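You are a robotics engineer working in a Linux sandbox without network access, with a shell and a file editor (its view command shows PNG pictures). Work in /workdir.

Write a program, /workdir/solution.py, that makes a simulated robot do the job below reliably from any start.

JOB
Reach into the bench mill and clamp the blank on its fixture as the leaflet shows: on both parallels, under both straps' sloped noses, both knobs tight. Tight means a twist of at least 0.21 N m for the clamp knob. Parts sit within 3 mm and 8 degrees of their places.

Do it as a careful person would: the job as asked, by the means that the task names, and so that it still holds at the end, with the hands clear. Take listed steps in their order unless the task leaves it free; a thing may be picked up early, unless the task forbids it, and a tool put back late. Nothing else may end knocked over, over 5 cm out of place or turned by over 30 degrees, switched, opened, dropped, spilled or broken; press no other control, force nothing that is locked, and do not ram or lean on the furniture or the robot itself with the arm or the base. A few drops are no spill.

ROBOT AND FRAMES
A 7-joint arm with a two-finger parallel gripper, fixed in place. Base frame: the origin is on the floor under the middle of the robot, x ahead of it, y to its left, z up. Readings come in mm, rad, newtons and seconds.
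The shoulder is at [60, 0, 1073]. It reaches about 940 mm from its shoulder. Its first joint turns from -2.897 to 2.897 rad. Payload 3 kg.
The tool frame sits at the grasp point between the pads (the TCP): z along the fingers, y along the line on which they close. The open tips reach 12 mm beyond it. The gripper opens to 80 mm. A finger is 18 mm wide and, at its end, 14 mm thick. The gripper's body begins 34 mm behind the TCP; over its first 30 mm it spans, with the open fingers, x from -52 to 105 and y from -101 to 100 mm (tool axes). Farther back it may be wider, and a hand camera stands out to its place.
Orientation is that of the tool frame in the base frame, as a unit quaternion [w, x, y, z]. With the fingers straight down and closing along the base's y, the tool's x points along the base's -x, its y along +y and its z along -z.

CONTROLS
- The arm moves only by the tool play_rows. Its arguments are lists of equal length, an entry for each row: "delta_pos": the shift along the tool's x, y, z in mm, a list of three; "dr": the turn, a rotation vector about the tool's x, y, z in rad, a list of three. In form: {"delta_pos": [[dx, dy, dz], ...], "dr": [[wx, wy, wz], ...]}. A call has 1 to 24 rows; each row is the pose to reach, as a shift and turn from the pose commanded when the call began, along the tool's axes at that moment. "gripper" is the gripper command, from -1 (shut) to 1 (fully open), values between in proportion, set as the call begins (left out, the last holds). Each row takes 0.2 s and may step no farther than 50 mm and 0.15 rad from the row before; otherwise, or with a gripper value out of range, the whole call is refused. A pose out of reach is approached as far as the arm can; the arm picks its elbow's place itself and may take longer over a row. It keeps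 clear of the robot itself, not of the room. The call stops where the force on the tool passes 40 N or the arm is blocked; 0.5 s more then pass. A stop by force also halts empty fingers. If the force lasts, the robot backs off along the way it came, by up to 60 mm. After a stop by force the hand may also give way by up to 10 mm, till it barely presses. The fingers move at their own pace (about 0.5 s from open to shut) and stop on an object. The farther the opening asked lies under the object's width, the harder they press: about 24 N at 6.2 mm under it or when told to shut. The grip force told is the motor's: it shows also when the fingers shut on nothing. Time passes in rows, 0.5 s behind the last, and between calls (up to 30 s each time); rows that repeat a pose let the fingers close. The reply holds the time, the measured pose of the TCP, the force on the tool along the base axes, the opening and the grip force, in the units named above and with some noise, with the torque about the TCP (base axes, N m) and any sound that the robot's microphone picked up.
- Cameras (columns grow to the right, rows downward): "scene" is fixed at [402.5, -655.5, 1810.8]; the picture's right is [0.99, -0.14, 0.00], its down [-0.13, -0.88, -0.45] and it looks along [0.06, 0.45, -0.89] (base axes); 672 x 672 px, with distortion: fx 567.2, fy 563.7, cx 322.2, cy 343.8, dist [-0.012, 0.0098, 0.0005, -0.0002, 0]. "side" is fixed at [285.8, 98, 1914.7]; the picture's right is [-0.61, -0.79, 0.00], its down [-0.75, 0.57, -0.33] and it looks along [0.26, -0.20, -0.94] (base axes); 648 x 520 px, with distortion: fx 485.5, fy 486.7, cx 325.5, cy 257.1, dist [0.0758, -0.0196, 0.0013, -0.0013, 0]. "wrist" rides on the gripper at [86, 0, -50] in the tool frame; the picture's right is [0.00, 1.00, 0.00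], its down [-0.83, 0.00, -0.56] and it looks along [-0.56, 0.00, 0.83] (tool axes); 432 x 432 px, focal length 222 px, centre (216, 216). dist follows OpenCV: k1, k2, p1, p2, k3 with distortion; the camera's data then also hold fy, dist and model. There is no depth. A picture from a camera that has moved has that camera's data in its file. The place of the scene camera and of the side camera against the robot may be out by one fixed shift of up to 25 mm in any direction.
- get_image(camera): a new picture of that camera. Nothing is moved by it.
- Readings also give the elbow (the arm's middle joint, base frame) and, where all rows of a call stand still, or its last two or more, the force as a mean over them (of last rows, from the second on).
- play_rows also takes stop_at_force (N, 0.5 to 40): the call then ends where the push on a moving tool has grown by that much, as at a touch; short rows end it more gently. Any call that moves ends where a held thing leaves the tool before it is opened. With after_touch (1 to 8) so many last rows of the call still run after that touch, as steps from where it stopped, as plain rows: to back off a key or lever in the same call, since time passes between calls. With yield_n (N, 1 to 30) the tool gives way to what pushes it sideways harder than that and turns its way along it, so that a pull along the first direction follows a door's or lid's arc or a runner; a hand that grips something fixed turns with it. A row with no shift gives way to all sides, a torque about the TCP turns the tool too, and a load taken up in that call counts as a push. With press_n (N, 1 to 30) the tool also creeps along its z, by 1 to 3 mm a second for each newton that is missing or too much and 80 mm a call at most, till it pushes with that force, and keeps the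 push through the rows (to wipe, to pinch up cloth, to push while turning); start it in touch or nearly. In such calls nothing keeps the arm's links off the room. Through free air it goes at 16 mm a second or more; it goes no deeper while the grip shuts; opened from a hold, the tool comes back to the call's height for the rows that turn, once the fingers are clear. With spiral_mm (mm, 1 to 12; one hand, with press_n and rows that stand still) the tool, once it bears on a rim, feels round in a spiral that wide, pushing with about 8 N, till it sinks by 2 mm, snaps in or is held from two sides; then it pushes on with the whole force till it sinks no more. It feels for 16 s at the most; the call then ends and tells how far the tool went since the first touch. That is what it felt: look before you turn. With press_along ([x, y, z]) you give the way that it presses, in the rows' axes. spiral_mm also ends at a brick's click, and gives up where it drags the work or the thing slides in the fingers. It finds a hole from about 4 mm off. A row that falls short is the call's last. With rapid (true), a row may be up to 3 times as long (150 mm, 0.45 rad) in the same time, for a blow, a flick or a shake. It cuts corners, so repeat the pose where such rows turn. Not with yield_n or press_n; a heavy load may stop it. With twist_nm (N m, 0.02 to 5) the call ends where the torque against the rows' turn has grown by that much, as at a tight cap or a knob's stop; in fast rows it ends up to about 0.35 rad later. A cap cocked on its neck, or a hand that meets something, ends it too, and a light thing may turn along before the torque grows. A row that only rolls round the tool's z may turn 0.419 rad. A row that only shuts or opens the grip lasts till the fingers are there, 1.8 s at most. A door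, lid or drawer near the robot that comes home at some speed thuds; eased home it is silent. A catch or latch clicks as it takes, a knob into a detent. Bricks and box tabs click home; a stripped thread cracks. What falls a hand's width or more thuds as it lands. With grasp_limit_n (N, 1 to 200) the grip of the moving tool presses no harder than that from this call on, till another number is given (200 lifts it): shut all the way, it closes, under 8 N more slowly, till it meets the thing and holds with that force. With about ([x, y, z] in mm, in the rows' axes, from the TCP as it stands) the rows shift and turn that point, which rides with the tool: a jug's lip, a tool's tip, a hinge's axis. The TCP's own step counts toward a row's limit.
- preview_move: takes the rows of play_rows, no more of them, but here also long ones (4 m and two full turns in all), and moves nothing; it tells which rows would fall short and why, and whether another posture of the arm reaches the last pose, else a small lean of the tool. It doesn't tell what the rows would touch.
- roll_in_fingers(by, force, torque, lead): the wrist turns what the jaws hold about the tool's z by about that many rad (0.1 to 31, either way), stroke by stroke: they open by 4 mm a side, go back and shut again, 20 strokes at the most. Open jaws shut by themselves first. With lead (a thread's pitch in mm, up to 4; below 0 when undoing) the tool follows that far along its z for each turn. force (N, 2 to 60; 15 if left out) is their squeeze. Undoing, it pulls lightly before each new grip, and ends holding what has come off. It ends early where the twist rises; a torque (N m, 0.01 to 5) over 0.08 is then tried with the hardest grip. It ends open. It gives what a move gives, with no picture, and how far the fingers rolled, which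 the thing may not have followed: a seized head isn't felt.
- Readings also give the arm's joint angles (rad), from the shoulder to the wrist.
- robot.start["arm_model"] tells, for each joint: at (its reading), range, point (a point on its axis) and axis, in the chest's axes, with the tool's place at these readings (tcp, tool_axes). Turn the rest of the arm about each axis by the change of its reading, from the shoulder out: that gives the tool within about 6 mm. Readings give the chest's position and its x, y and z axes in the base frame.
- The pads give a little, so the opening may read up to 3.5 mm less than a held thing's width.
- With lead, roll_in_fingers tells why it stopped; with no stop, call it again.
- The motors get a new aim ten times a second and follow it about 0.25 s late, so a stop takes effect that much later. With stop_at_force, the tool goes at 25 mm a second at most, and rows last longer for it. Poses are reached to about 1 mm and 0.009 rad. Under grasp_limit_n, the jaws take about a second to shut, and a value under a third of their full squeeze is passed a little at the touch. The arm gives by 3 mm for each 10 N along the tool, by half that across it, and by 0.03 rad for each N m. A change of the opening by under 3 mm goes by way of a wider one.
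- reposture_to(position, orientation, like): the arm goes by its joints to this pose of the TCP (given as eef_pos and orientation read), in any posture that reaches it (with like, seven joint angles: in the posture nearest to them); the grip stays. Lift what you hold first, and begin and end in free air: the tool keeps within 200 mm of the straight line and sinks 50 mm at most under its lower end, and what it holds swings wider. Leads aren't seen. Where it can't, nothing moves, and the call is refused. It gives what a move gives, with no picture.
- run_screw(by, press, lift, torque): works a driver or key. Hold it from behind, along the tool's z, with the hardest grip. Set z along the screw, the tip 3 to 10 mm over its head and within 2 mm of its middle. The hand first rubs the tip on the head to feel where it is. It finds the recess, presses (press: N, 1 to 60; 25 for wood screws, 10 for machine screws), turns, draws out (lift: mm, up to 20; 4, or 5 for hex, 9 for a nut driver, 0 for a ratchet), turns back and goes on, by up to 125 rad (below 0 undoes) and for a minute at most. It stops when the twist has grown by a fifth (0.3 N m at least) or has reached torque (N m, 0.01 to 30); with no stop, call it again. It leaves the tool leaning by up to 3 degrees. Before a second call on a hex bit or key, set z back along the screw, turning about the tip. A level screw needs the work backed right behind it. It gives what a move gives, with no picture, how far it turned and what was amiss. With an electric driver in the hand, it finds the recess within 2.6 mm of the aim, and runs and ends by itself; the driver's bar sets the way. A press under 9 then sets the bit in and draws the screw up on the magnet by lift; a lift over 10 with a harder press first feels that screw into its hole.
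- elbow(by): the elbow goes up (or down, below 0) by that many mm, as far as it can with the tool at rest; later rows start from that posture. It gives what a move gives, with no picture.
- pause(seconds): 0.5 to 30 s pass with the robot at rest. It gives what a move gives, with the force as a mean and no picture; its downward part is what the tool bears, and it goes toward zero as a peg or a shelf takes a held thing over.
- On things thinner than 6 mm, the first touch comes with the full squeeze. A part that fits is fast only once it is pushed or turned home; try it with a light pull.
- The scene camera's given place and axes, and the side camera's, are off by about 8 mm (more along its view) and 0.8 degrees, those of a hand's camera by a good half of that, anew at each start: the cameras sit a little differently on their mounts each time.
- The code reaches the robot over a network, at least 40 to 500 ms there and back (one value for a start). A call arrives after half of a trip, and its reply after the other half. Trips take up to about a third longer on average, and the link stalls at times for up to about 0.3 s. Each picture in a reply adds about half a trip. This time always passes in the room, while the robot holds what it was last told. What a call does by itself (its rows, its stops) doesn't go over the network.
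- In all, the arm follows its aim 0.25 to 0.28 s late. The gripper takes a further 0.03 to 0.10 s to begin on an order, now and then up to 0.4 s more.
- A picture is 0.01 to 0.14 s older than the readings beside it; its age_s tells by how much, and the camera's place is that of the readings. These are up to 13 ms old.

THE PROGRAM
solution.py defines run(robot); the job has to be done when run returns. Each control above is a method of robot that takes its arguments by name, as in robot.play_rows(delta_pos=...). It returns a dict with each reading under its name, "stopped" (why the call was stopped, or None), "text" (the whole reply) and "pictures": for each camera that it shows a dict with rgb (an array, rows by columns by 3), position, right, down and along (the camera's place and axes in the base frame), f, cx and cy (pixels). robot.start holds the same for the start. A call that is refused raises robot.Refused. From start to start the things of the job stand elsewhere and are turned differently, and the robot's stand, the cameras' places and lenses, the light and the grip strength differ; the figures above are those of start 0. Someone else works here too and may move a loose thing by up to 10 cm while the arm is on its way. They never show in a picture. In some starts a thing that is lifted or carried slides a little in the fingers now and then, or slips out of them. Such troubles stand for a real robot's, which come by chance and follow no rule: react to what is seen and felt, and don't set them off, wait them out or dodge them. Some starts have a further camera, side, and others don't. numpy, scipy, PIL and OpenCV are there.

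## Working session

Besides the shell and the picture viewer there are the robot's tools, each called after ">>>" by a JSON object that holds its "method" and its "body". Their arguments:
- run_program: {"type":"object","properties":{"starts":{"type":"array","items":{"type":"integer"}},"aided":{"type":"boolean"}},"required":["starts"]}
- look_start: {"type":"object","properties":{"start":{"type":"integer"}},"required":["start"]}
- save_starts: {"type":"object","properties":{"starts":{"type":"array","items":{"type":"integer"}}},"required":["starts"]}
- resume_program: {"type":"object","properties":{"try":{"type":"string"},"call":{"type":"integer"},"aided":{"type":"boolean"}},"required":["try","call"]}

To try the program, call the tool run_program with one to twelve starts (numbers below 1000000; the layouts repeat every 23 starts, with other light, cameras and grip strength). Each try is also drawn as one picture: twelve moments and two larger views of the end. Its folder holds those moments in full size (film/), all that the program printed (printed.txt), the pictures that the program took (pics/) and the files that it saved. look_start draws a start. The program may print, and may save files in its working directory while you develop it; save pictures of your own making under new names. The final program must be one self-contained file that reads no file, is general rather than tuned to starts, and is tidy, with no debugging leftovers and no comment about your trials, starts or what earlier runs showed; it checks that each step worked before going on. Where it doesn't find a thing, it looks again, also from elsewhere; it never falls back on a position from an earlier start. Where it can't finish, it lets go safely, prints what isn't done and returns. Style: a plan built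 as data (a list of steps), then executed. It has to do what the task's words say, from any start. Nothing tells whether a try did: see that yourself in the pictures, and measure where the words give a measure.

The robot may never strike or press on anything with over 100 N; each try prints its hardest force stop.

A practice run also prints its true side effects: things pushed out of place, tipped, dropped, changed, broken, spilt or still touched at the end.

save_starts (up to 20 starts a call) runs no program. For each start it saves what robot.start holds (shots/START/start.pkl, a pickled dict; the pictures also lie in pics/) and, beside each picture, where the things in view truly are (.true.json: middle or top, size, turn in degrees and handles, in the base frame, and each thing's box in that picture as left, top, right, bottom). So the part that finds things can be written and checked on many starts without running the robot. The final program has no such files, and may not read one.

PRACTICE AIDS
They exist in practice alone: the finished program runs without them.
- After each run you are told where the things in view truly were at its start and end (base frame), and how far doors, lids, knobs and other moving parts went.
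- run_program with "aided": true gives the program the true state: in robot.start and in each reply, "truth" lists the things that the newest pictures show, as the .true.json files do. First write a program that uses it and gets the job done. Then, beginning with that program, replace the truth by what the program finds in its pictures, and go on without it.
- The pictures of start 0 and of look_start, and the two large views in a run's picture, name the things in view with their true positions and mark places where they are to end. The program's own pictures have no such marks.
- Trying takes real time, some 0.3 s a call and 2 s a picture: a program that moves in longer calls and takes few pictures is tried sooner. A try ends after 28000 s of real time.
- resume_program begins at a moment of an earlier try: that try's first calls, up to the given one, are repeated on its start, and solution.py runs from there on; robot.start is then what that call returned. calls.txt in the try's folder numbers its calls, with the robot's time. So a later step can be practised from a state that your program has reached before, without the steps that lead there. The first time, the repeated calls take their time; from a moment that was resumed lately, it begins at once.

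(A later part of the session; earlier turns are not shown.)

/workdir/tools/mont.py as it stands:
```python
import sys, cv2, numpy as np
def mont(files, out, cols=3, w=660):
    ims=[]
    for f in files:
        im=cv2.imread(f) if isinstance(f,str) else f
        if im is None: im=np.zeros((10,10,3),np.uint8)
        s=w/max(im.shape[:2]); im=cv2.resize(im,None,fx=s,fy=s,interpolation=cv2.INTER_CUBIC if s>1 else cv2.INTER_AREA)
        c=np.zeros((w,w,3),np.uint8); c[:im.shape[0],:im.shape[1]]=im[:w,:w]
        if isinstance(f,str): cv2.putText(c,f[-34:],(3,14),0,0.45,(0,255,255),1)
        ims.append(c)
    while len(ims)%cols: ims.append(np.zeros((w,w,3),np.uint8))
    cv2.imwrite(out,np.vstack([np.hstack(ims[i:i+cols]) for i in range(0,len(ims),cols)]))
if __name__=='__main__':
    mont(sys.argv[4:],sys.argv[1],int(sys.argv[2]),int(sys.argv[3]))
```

View /workdir/view/m1.png

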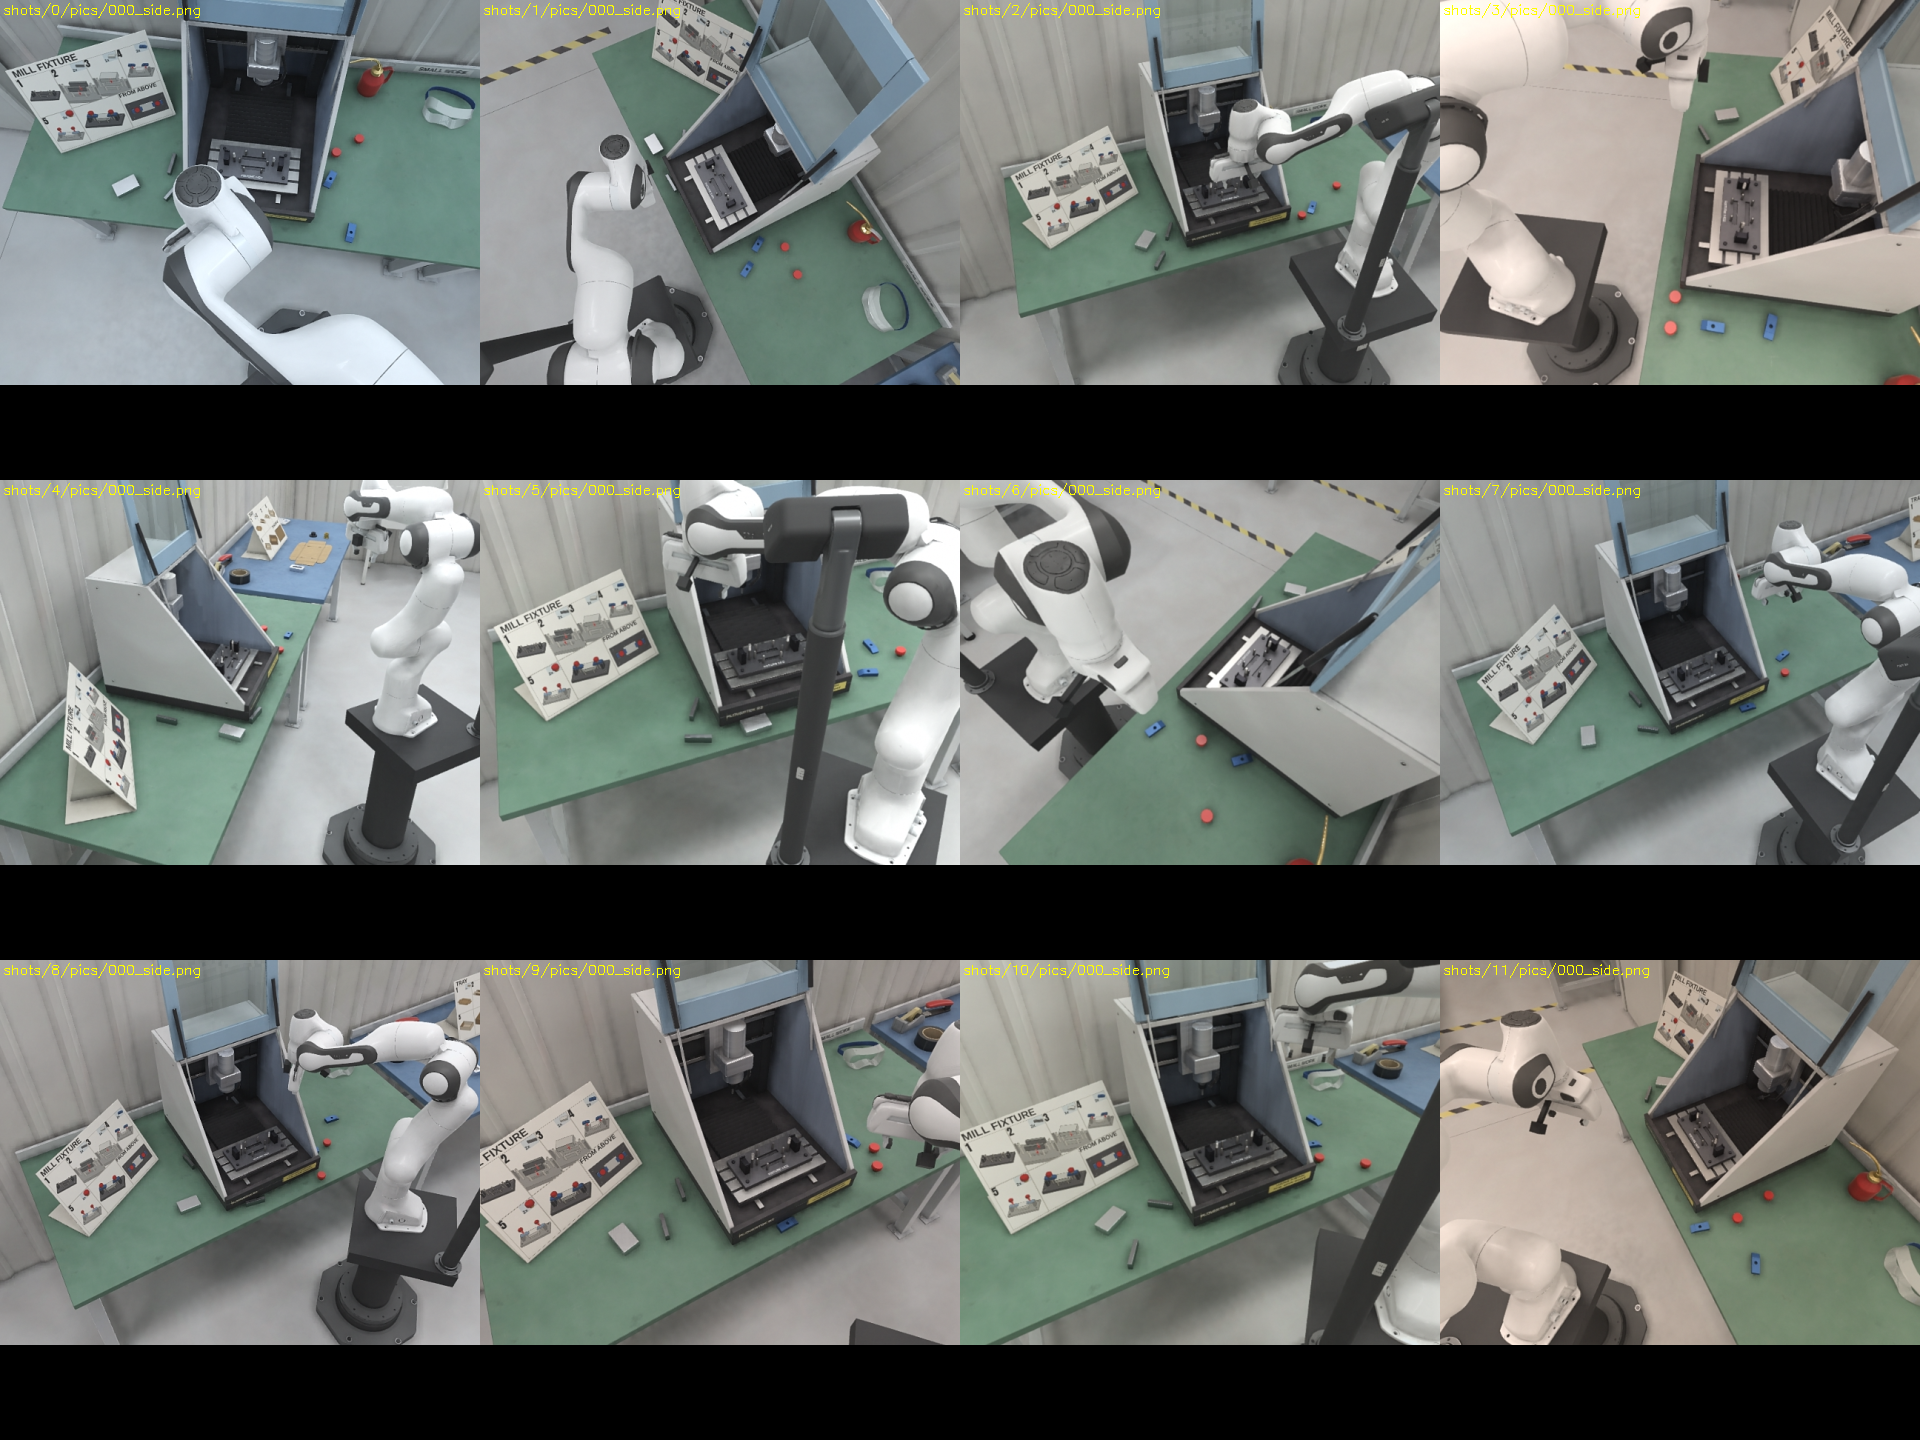

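View /workdir/view/m2.png

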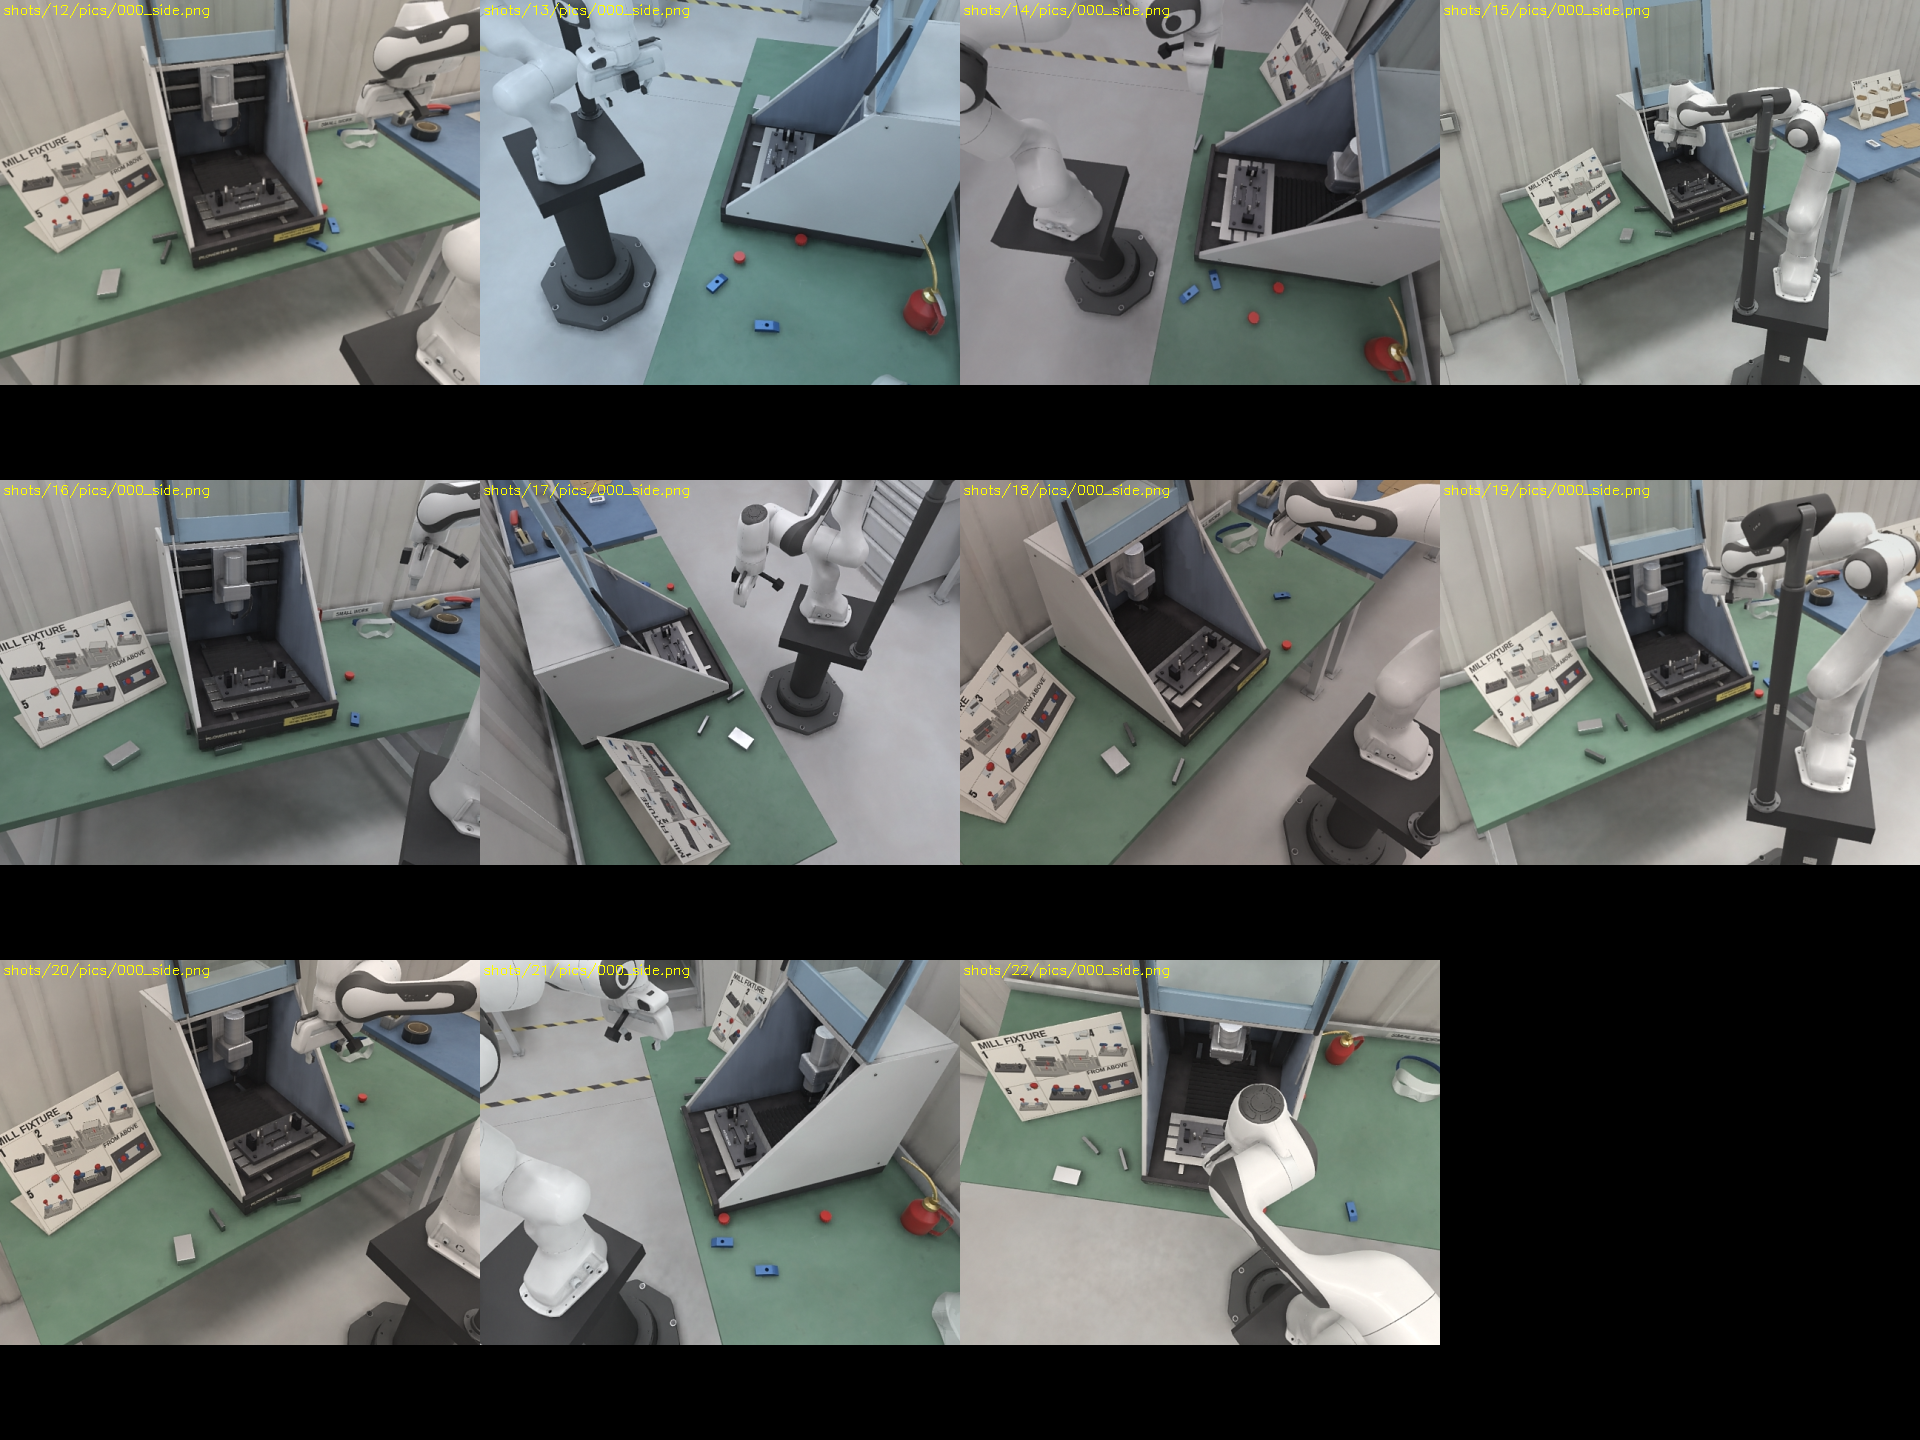

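View /workdir/view/leaf.png

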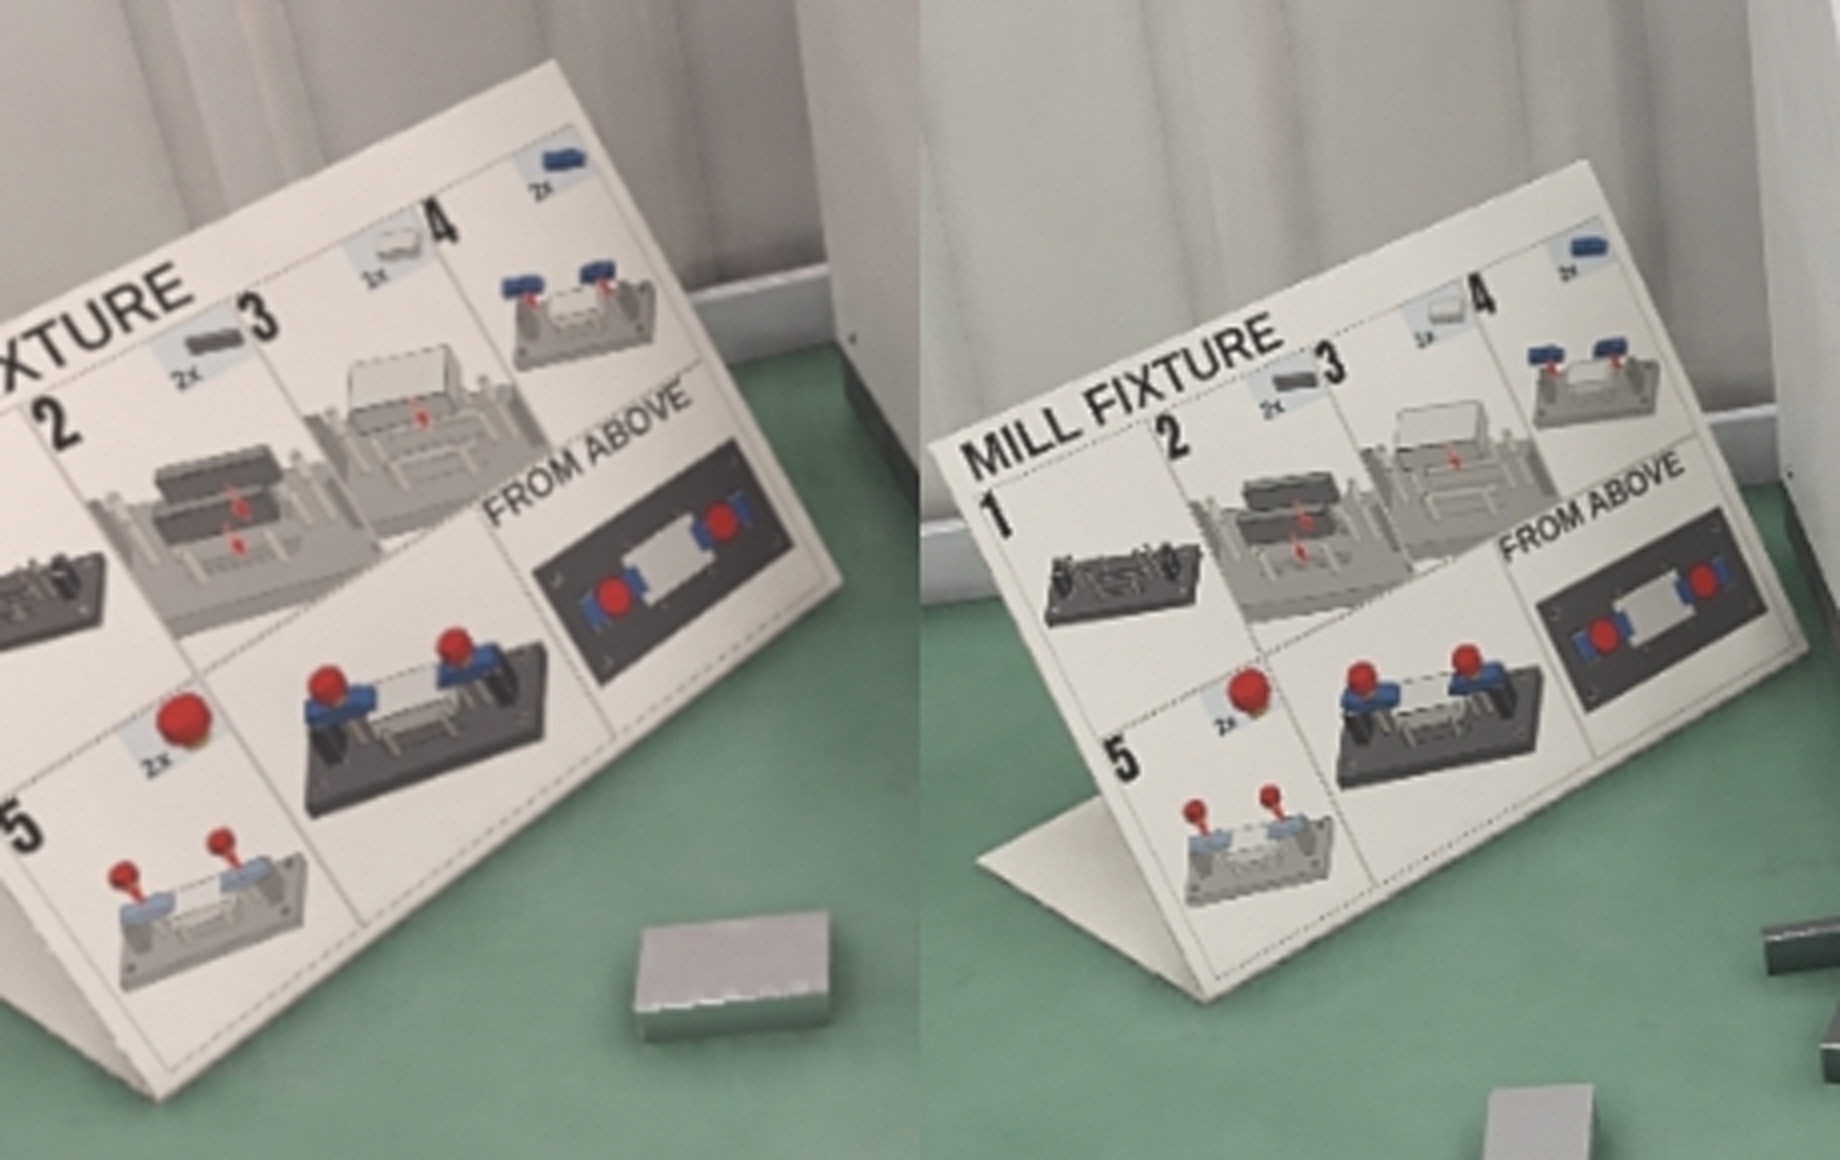

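```bash
cd /workdir; cat > tools/geo.py <<'E'
import numpy as np, cv2, json, pickle
def cam_axes(c): return np.array([c['right'],c['down'],c['along']],float)
def K(c): return np.array([[c['f'],0,c['cx']],[0,c.get('fy',c['f']),c['cy']],[0,0,1.]])
def rays(c,px):
    px=np.asarray(px,float).reshape(-1,1,2)
    n=cv2.undistortPoints(px,K(c),np.asarray(c.get('dist',np.zeros(5)),float)).reshape(-1,2)
    return np.c_[n,np.ones(len(n))]@cam_axes(c)
def hit(c,px,z):
    d=rays(c,px); p=np.asarray(c['position'],float)
    return p+d*((z-p[2])/d[:,2])[:,None]
def proj(c,P):
    q=(np.asarray(P,float).reshape(-1,3)-np.asarray(c['position']))@cam_axes(c).T
    x,y=q[:,0]/q[:,2],q[:,1]/q[:,2]
    k1,k2,p1,p2,k3=c.get('dist',np.zeros(5))
    r=x*x+y*y; g=1+k1*r+k2*r*r+k3*r**3
    xd=x*g+2*p1*x*y+p2*(r+2*x*x); yd=y*g+p1*(r+2*y*y)+2*p2*x*y
    return np.c_[c['f']*xd+c['cx'],c.get('fy',c['f'])*yd+c['cy']]
def tri(obs):
    A=np.zeros((3,3));b=np.zeros(3)
    for c,px in obs:
        d=rays(c,[px])[0]; d/=np.linalg.norm(d); M=np.eye(3)-np.outer(d,d); A+=M; b+=M@np.asarray(c['position'],float)
    return np.linalg.solve(A,b)
def start(s): return pickle.load(open(f'/workdir/shots/{s}/start.pkl','rb'))
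def load(path):
    c=json.load(open(path[:-4]+'.json')); c['rgb']=cv2.imread(path)[:,:,::-1].copy(); return c
def ortho(c,z,centre,yaw,half,res):
    xs=np.arange(-half[0],half[0],res); ys=np.arange(half[1],-half[1],-res)
    X,Y=np.meshgrid(xs,ys); cs,sn=np.cos(yaw),np.sin(yaw)
    P=np.c_[(centre[0]+cs*X-sn*Y).ravel(),(centre[1]+sn*X+cs*Y).ravel(),np.full(X.size,z)]
    uv=proj(c,P).reshape(X.shape+(2,)).astype(np.float32)
    return cv2.remap(c['rgb'],uv[...,0],uv[...,1],cv2.INTER_CUBIC)
E
cd tools; python3 - <<'E'
from geo import *
d=start(0); sc,si,w=d['pictures']['scene'],d['pictures']['side'],d['pictures']['wrist']
print('fixture',tri([(sc,(396,358)),(si,(343,222)),(w,(88,222))]))
print('front right',tri([(sc,(268,408)),(si,(425,291)),(w,(5,78))]))
print('front left',tri([(sc,(389,258)),(w,(214,222))]))
print('top right',tri([(sc,(492,438)),(si,(476,50))]))
print('back right bottom',hit(sc,[(531,593)],740))
print('leaflet', hit(si,[(82,205),(235,154)],740))
E
```

```text
fixture [ 623.91893048 -215.19831454  848.85546845]
front right [ 384.31382009 -273.20630733  814.50642845]
front left [647.56646371  21.61638665 829.69889167]
top right [ 619.66098931 -496.42707959 1213.30672525]
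back right bottom [[ 768.41044788 -653.74649125  740.        ]]
leaflet [[1114.39505187  265.16116633  740.        ]
 [1003.30784707 -136.93633847  740.        ]]
```

```bash
cd /workdir; cat > tools/base.py <<'E'
import numpy as np, pickle
from scipy.spatial.transform import Rotation as Rot
def quat(q): return Rot.from_quat([q[1],q[2],q[3],q[0]]).as_matrix()
def down(yaw,pitch=0.0,roll=0.0):
    """fingers down, camera looking along heading yaw; pitch>0 tips fingers toward heading"""
    c,s=np.cos(yaw),np.sin(yaw)
    R=np.array([[-c,-s,0],[-s,c,0],[0,0,-1.]])
    return R@Rot.from_rotvec([0,-pitch,0]).as_matrix()@Rot.from_rotvec([roll,0,0]).as_matrix()
class Arm:
    def __init__(s,robot):
        s.r=robot; s.last=robot.start; s.p=np.array(robot.start['eef_pos'],float); s.R=quat(robot.start['orientation']); s.n=0
    def go(s,p,R=None,step=40,ang=0.13,**kw):
        p=np.array(p,float); R=s.R if R is None else R
        while True:
            d=s.R.T@(p-s.p); w=Rot.from_matrix(s.R.T@R).as_rotvec()
            n=max(1,int(np.ceil(max(np.linalg.norm(d)/step,np.linalg.norm(w)/ang))))
            m=min(n,22); f=np.arange(1,m+1)/n
            if m==n: f=np.r_[f,1]
            r=s.r.play_rows(delta_pos=[(d*t).tolist() for t in f],dr=[(w*t).tolist() for t in f],**kw)
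            s.last=r
            s.p=s.p+s.R@d*f[-1]; s.R=s.R@Rot.from_rotvec(w*f[-1]).as_matrix()
            print('go',np.round(s.p,1),'err',np.round(np.array(r['eef_pos'])-s.p,1),np.round(Rot.from_matrix(quat(r['orientation'])@s.R.T).as_rotvec(),4),r['stopped'],r['wrist_force'],r['joint angles'],list(r['pictures']))
            if r['stopped']:
                print(r['text']); s.p=np.array(r['eef_pos'],float); s.R=quat(r['orientation']); return r
            if m==n: return r
    def pic(s,cam='wrist'):
        r=s.r.get_image(camera=cam); return r
E
cat tools/base.py > solution.py; cat >> solution.py <<'E'
def run(robot):
    a=Arm(robot); yaw=np.radians(-41.7); F=np.array([624,-215,849.])
    u=np.array([np.cos(yaw),np.sin(yaw),0]); l=np.array([-u[1],u[0],0]); z=np.array([0,0,1.])
    a.go(F-u*100+z*280,down(yaw)); r=a.pic(); print(r['text'], r.keys())
    a.go(F+z*180,down(yaw)); a.pic()
    a.go(F+z*100,down(yaw)); a.pic(); a.pic('scene'); a.pic('side')
    a.go(F+z*80+u*10+l*50,down(yaw)); a.pic()
    a.go(F+z*80+u*10-l*50,down(yaw)); a.pic()
    a.go(F+z*90+u*40,down(yaw,-0.3)); a.pic()
    a.go(F+z*90+u*40+l*45,down(yaw,-0.3)); a.pic()
    a.go(F+z*90+u*40-l*45,down(yaw,-0.3)); a.pic()
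    a.go(F+z*90-u*40,down(yaw,0.3)); a.pic()
    a.go(F-u*150+z*280,down(yaw)); a.pic()
    a.go([800,150,1100],down(-0.1)); a.pic()
    a.go([920,120,980],down(-0.25,0.2)); a.pic()
    a.go([879,141,860],down(-0.1)); a.pic()
    a.go([780,60,900],down(-0.1)); a.pic()
    a.go([500,0,1100],down(-0.5)); 
    a.go([300,-330,1100],down(yaw)); a.pic()
    a.go([294,-351,820],down(yaw)); a.pic()
    a.go([294,-351,820],down(yaw-1.3)); a.pic()
    a.go([294,-351,920],down(yaw)); a.pic()
    print(robot.preview_move(delta_pos=[[0,0,-10],[-900,0,0]],dr=[[0,0,0],[0,0,0]]))
E
```

```text
(no output)
```

>>> {"method": "run_program", "body": {"starts": [0], "aided": true}}

```text
start 0: the program ran to its end; ended at 45 s after 40 calls; force stops 0; side effects: none; picture: runs/003_start0/film.png
truly, at the start (base frame, mm): short blank middle [879.0, 141.0, 751.0], turned 82.0 degrees; short parallel middle [767.0, 29.0, 752.0], turned 105.0 degrees; clamp strap middle [473.0, -425.0, 747.0], turned -67.0 degrees; short parallel middle [852.0, -26.0, 752.0], turned -50.0 degrees; clamp strap middle [294.0, -351.0, 747.0], turned -55.0 degrees; clamp knob middle [533.0, -505.0, 752.0], turned -101.0 degrees; clamp knob middle [523.0, -603.0, 752.0], turned -39.0 degrees
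truly, at the end (base frame, mm): short blank middle [879.0, 141.0, 751.0], turned 82.0 degrees; short parallel middle [767.0, 29.0, 752.0], turned 105.0 degrees; clamp strap middle [473.0, -425.0, 747.0], turned -67.0 degrees; short parallel middle [852.0, -26.0, 752.0], turned -50.0 degrees; clamp strap middle [294.0, -351.0, 747.0], turned -55.0 degrees; clamp knob middle [533.0, -505.0, 752.0], turned -101.0 degrees; clamp knob middle [523.0, -603.0, 752.0], turned -39.0 degrees
14] []
go [920. 120. 980.] err [-70.6  18.6  68.7] [0.0244 0.1153 0.0916] None [-0.5, 0.2, -0.4] [0.178, 1.079, 0.012, 0.45, -0.038, 1.536, 0.342] []
go [879. 141. 860.] err [-86.3  16.2  74.7] [0.0196 0.1113 0.0859] None [0.2, 0.9, 0.2] [0.199, 0.878, 0.005, 1.061, 0.031, 1.309, 0.208] []
go [780.  60. 900.] err [-74.2   6.1  84.2] [0.0217 0.1132 0.0859] None [0.1, 0.6, -0.2] [0.11, 0.45, -0.017, 1.648, 0.038, 1.157, 0.089] []
go [ 500.    0. 1100.] err [-43.6 -19.6 113.1] [0.0244 0.1116 0.0863] None [-0.9, 0.1, 0.4] [0.038, -0.436, -0.075, 2.129, -0.016, 1.56, 0.387] []
go [ 300. -330. 1100.] err [-12.8 -36.9 127.6] [0.0215 0.1182 0.0855] None [0.8, -1.0, 0.1] [-0.255, -0.429, -0.572, 2.012, -0.298, 1.597, -0.124] []
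go [ 294. -351.  820.] err [-43.5 -33.1 129.4] [0.0226 0.1157 0.0874] None [1.0, 0.7, 0.3] [-0.257, -0.19, -0.834, 2.546, -0.323, 0.82, -0.204] []
go [ 294. -351.  820.] err [-42.8 -33.5 130. ] [0.0225 0.1154 0.0893] None [1.5, -1.4, -0.9] [-0.412, -0.162, -0.677, 2.546, -0.272, 0.812, 1.058] []
go [ 294. -351.  920.] err [-31.6 -34.9 128.9] [0.0193 0.1126 0.088 ] None [-0.4, 0.6, 0.0] [-0.239, -0.38, -0.768, 2.402, -0.384, 1.131, -0.136] []
{'stopped': None, 'text': 'would fall short: row 2 (row 2: the arm is stretched; short by 544.0 mm and 0.0 rad; no clear posture reaches the last pose from here)', 'would fall short': 'row 2 (row 2: the arm is stretched; short by 544.0 mm and 0.0 rad; no clear posture reaches the last pose from here)', 'truth': [{'name': 'short blank', 'centre': [879.0, 141.0, 751.0], 'size': [80.0, 48.0, 22.0], 'yaw': 82.0, 'tilt': 0, 'foot_top_z': [740.0, 762.0]}, {'name': 'short parallel', 'centre': [767.0, 29.0, 752.0], 'size': [76.0, 12.0, 24.0], 'yaw': 105.0, 'tilt': 0, 'foot_top_z': [740.0, 764.0]}, {'name': 'clamp strap', 'centre': [473.0, -425.0, 747.0], 'size': [61.0, 24.0, 14.0], 'yaw': -67.0, 'tilt': 0, 'foot_top_z': [740.0, 754.0]}, {'name': 'short parallel', 'centre': [852.0, -26.0, 752.0], 'size': [76.0, 12.0, 24.0], 'yaw': -50.0, 'tilt': 0, 'foot_top_z': [740.0, 764.0]}, {'name': 'clamp strap', 'centre': [294.0, -351.0, 747.0], 'size': [61.0, 24.0, 14.0], 'yaw': -55.0, 'tilt': 0, 'foot_top_z': [740.0, 754.0]}, {'name': 'clamp knob', 'centre': [533.0, -505.0, 752.0], 'size': [32.0, 32.0, 25.0], 'yaw': -101.0, 'tilt': 0, 'foot_top_z': [740.0, 765.0]}, {'name': 'clamp knob', 'centre': [523.0, -603.0, 752.0], 'size': [32.0, 32.0, 25.0], 'yaw': -39.0, 'tilt': 0, 'foot_top_z': [740.0, 765.0]}], 'pictures': {}}
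```

```bash
cd /workdir; ls runs/003_start0 runs/003_start0/pics runs/003_start0/film; cut -c1-330 runs/003_start0/printed.txt | head -40; head -20 runs/003_start0/calls.txt | cut -c1-200
```

```text
runs/003_start0:
calls.txt
film
film.png
pics
printed.txt
solution.py

runs/003_start0/film:
00_0s.png
01_6s.png
02_6s.png
03_6s.png
04_12s.png
05_17s.png
06_23s.png
07_29s.png
08_35s.png
09_35s.png
10_41s.png
11_45s.png

runs/003_start0/pics:
000_scene.json
000_scene.png
000_side.json
000_side.png
000_wrist.json
000_wrist.png
002_wrist.json
002_wrist.png
004_wrist.json
004_wrist.png
007_wrist.json
007_wrist.png
008_scene.json
008_scene.png
009_side.json
009_side.png
011_wrist.json
011_wrist.png
013_wrist.json
013_wrist.png
016_wrist.json
016_wrist.png
018_wrist.json
018_wrist.png
020_wrist.json
020_wrist.png
023_wrist.json
023_wrist.png
025_wrist.json
025_wrist.png
028_wrist.json
028_wrist.png
030_wrist.json
030_wrist.png
032_wrist.json
032_wrist.png
035_wrist.json
035_wrist.png
039_wrist.json
039_wrist.png
041_wrist.json
041_wrist.png
044_wrist.json
044_wrist.png
046_wrist.json
046_wrist.png
go [ 549.3 -148.5 1129. ] err [-0.6 -0.6 -0.4] [0.0033 0.003  0.0002] None [-0.2, -0.1, 0.1] [-0.169, -0.147, -0.122, 2.086, -0.016, 1.206, 0.443] []
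taken dict_keys(['stopped', 'text', 'taken', 'truth', 'pictures'])
go [ 624. -215. 1029.] err [-0.8 -0.6 -0.8] [0.0033 0.003  0.0039] None [0.6, -0.8, -0.4] [-0.213, 0.208, -0.162, 1.915, 0.042, 1.026, 0.332] []
go [ 624. -215.  949.] err [ 0.9  0.2 -1.4] [0.0033 0.003  0.0039] None [-0.2, -0.5, -0.9] [-0.216, 0.316, -0.155, 1.986, 0.066, 0.848, 0.318] []
go [ 664.7 -184.3  929. ] err [ 0.4  0.1 -0.8] [0.0033 0.003  0.0021] None [0.1, 0.1, 0.7] [-0.176, 0.419, -0.131, 1.88, 0.072, 0.85, 0.382] []
go [ 598.2 -259.   929. ] err [ 0.2 -0.3 -0.6] [0.0026 0.0012 0.0021] None [0.0, 0.5, 0.0] [-0.278, 0.328, -0.178, 2.025, 0.082, 0.798, 0.22] []
go [ 653.9 -241.6  939. ] err [ 0.   0.3 -0.8] [ 0.0006 -0.0013 -0.0048] None [1.4, 0.4, 0.3] [-0.309, 0.592, -0.129, 1.529, 0.168, 1.318, 0.239] []
go [ 683.8 -208.   939. ] err [ 0.4 -0.4 -0.7] [ 0.0006 -0.0013 -0.0048] None [-0.6, 0.6, 0.7] [-0.271, 0.642, -0.108, 1.443, 0.176, 1.344, 0.3] []
go [ 623.9 -275.2  939. ] err [-0.4 -0.4  0.5] [ 0.0006 -0.0013 -0.0048] None [-0.1, -0.2, 0.7] [-0.351, 0.55, -0.154, 1.597, 0.157, 1.297, 0.173] []
go [ 594.1 -188.4  939. ] err [-0.1 -0.4 -0.6] [ 0.0021 -0.0058  0.0026] None [0.7, -0.1, 0.2] [-0.103, 0.159, -0.234, 2.346, -0.209, 0.367, 0.583] []
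go [ 512.  -115.2 1129. ] err [-0.3  0.2  0. ] [0.0007 0.0019 0.0021] None [-0.5, 0.8, 0.4] [-0.059, -0.288, -0.173, 2.229, -0.052, 1.199, 0.52] []
go [ 800.  150. 1100.] err [0.4 1.2 0.2] [-0.0021 -0.0019 -0.004 ] None [0.4, 0.5, 0.7] [0.182, 0.778, 0.04, 0.833, -0.031, 1.531, 0.314] []
go [920. 120. 980.] err [-70.6  18.6  68.7] [0.0244 0.1153 0.0916] None [-0.5, 0.2, -0.4] [0.178, 1.079, 0.012, 0.45, -0.038, 1.536, 0.342] []
go [879. 141. 860.] err [-86.3  16.2  74.7] [0.0196 0.1113 0.0859] None [0.2, 0.9, 0.2] [0.199, 0.878, 0.005, 1.061, 0.031, 1.309, 0.208] []
go [780.  60. 900.] err [-74.2   6.1  84.2] [0.0217 0.1132 0.0859] None [0.1, 0.6, -0.2] [0.11, 0.45, -0.017, 1.648, 0.038, 1.157, 0.089] []
go [ 500.    0. 1100.] err [-43.6 -19.6 113.1] [0.0244 0.1116 0.0863] None [-0.9, 0.1, 0.4] [0.038, -0.436, -0.075, 2.129, -0.016, 1.56, 0.387] []
go [ 300. -330. 1100.] err [-12.8 -36.9 127.6] [0.0215 0.1182 0.0855] None [0.8, -1.0, 0.1] [-0.255, -0.429, -0.572, 2.012, -0.298, 1.597, -0.124] []
go [ 294. -351.  820.] err [-43.5 -33.1 129.4] [0.0226 0.1157 0.0874] None [1.0, 0.7, 0.3] [-0.257, -0.19, -0.834, 2.546, -0.323, 0.82, -0.204] []
go [ 294. -351.  820.] err [-42.8 -33.5 130. ] [0.0225 0.1154 0.0893] None [1.5, -1.4, -0.9] [-0.412, -0.162, -0.677, 2.546, -0.272, 0.812, 1.058] []
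go [ 294. -351.  920.] err [-31.6 -34.9 128.9] [0.0193 0.1126 0.088 ] None [-0.4, 0.6, 0.0] [-0.239, -0.38, -0.768, 2.402, -0.384, 1.131, -0.136] []
{'stopped': None, 'text': 'would fall short: row 2 (row 2: the arm is stretched; short by 544.0 mm and 0.0 rad; no clear posture reaches the last pose from here)', 'would fall short': 'row 2 (row 2: the arm is stretched; short by 544.0 mm and 0.0 rad; no clear posture reaches the last pose from here)', 'truth': [{'name': 'short 
1 2.1 s play_rows
2 2.3 s get_image
3 4.1 s play_rows
4 4.3 s get_image
5 5.8 s play_rows
6 6.0 s get_image
7 6.3 s get_image
8 6.6 s get_image
9 8.1 s play_rows
10 8.3 s get_image
11 9.9 s play_rows
12 10.1 s get_image
13 11.7 s play_rows
14 11.9 s get_image
15 13.3 s play_rows
16 13.5 s get_image
17 15.2 s play_rows
18 15.3 s get_image
19 17.3 s play_rows
20 17.6 s get_image
```

View /workdir/runs/003_start0/film.png

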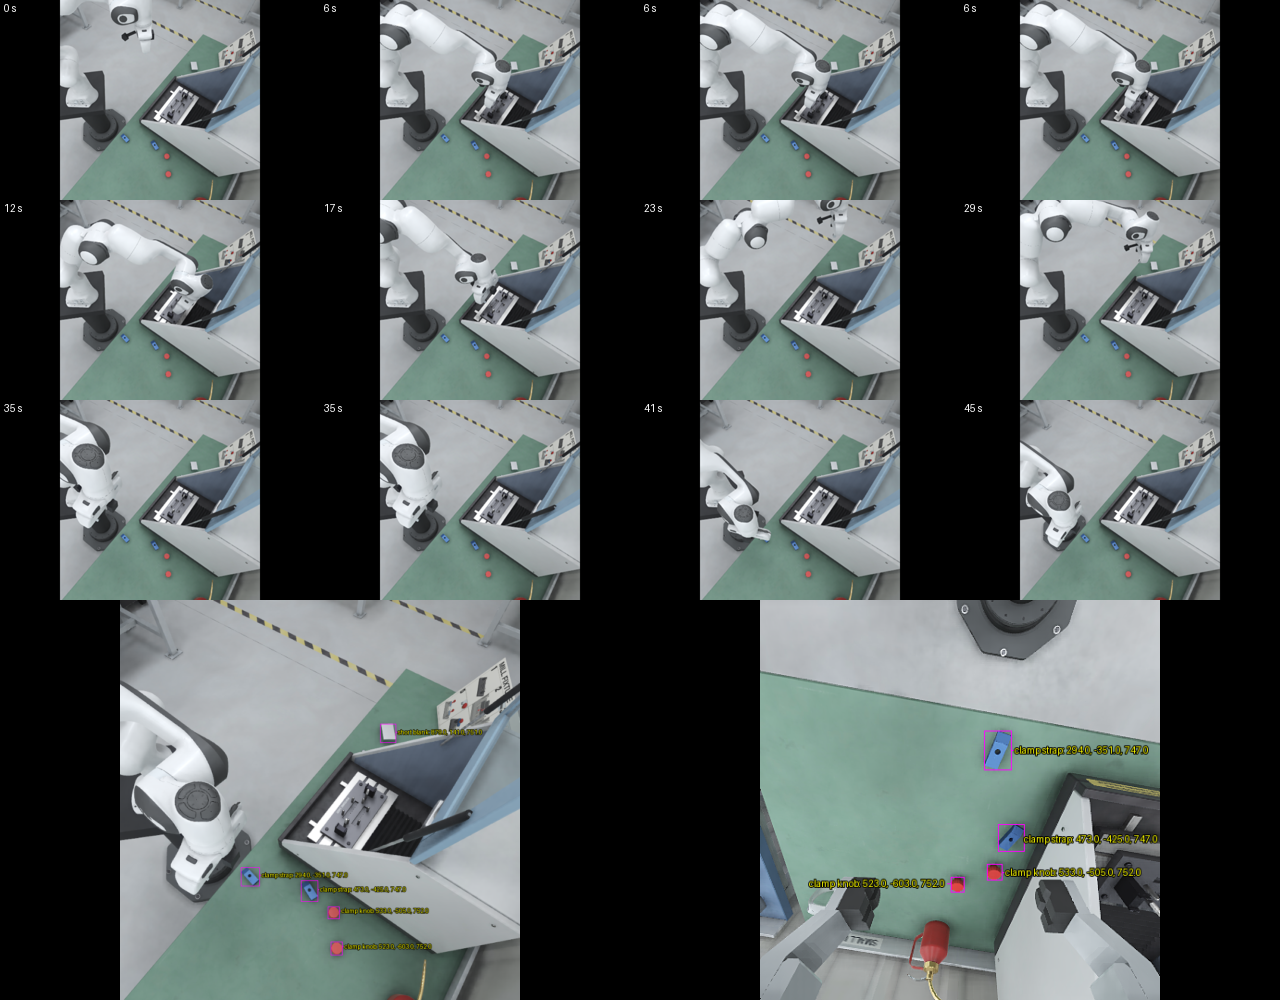

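```bash
cd /workdir; P=runs/003_start0/pics; python3 tools/mont.py view/m1.png 2 900 $P/{007,011,016,018}_wrist.png;  python3 tools/mont.py view/m2.png 3 640 $P/{002,004,023,028,030,032}_wrist.png
```

```text
(no output)
```

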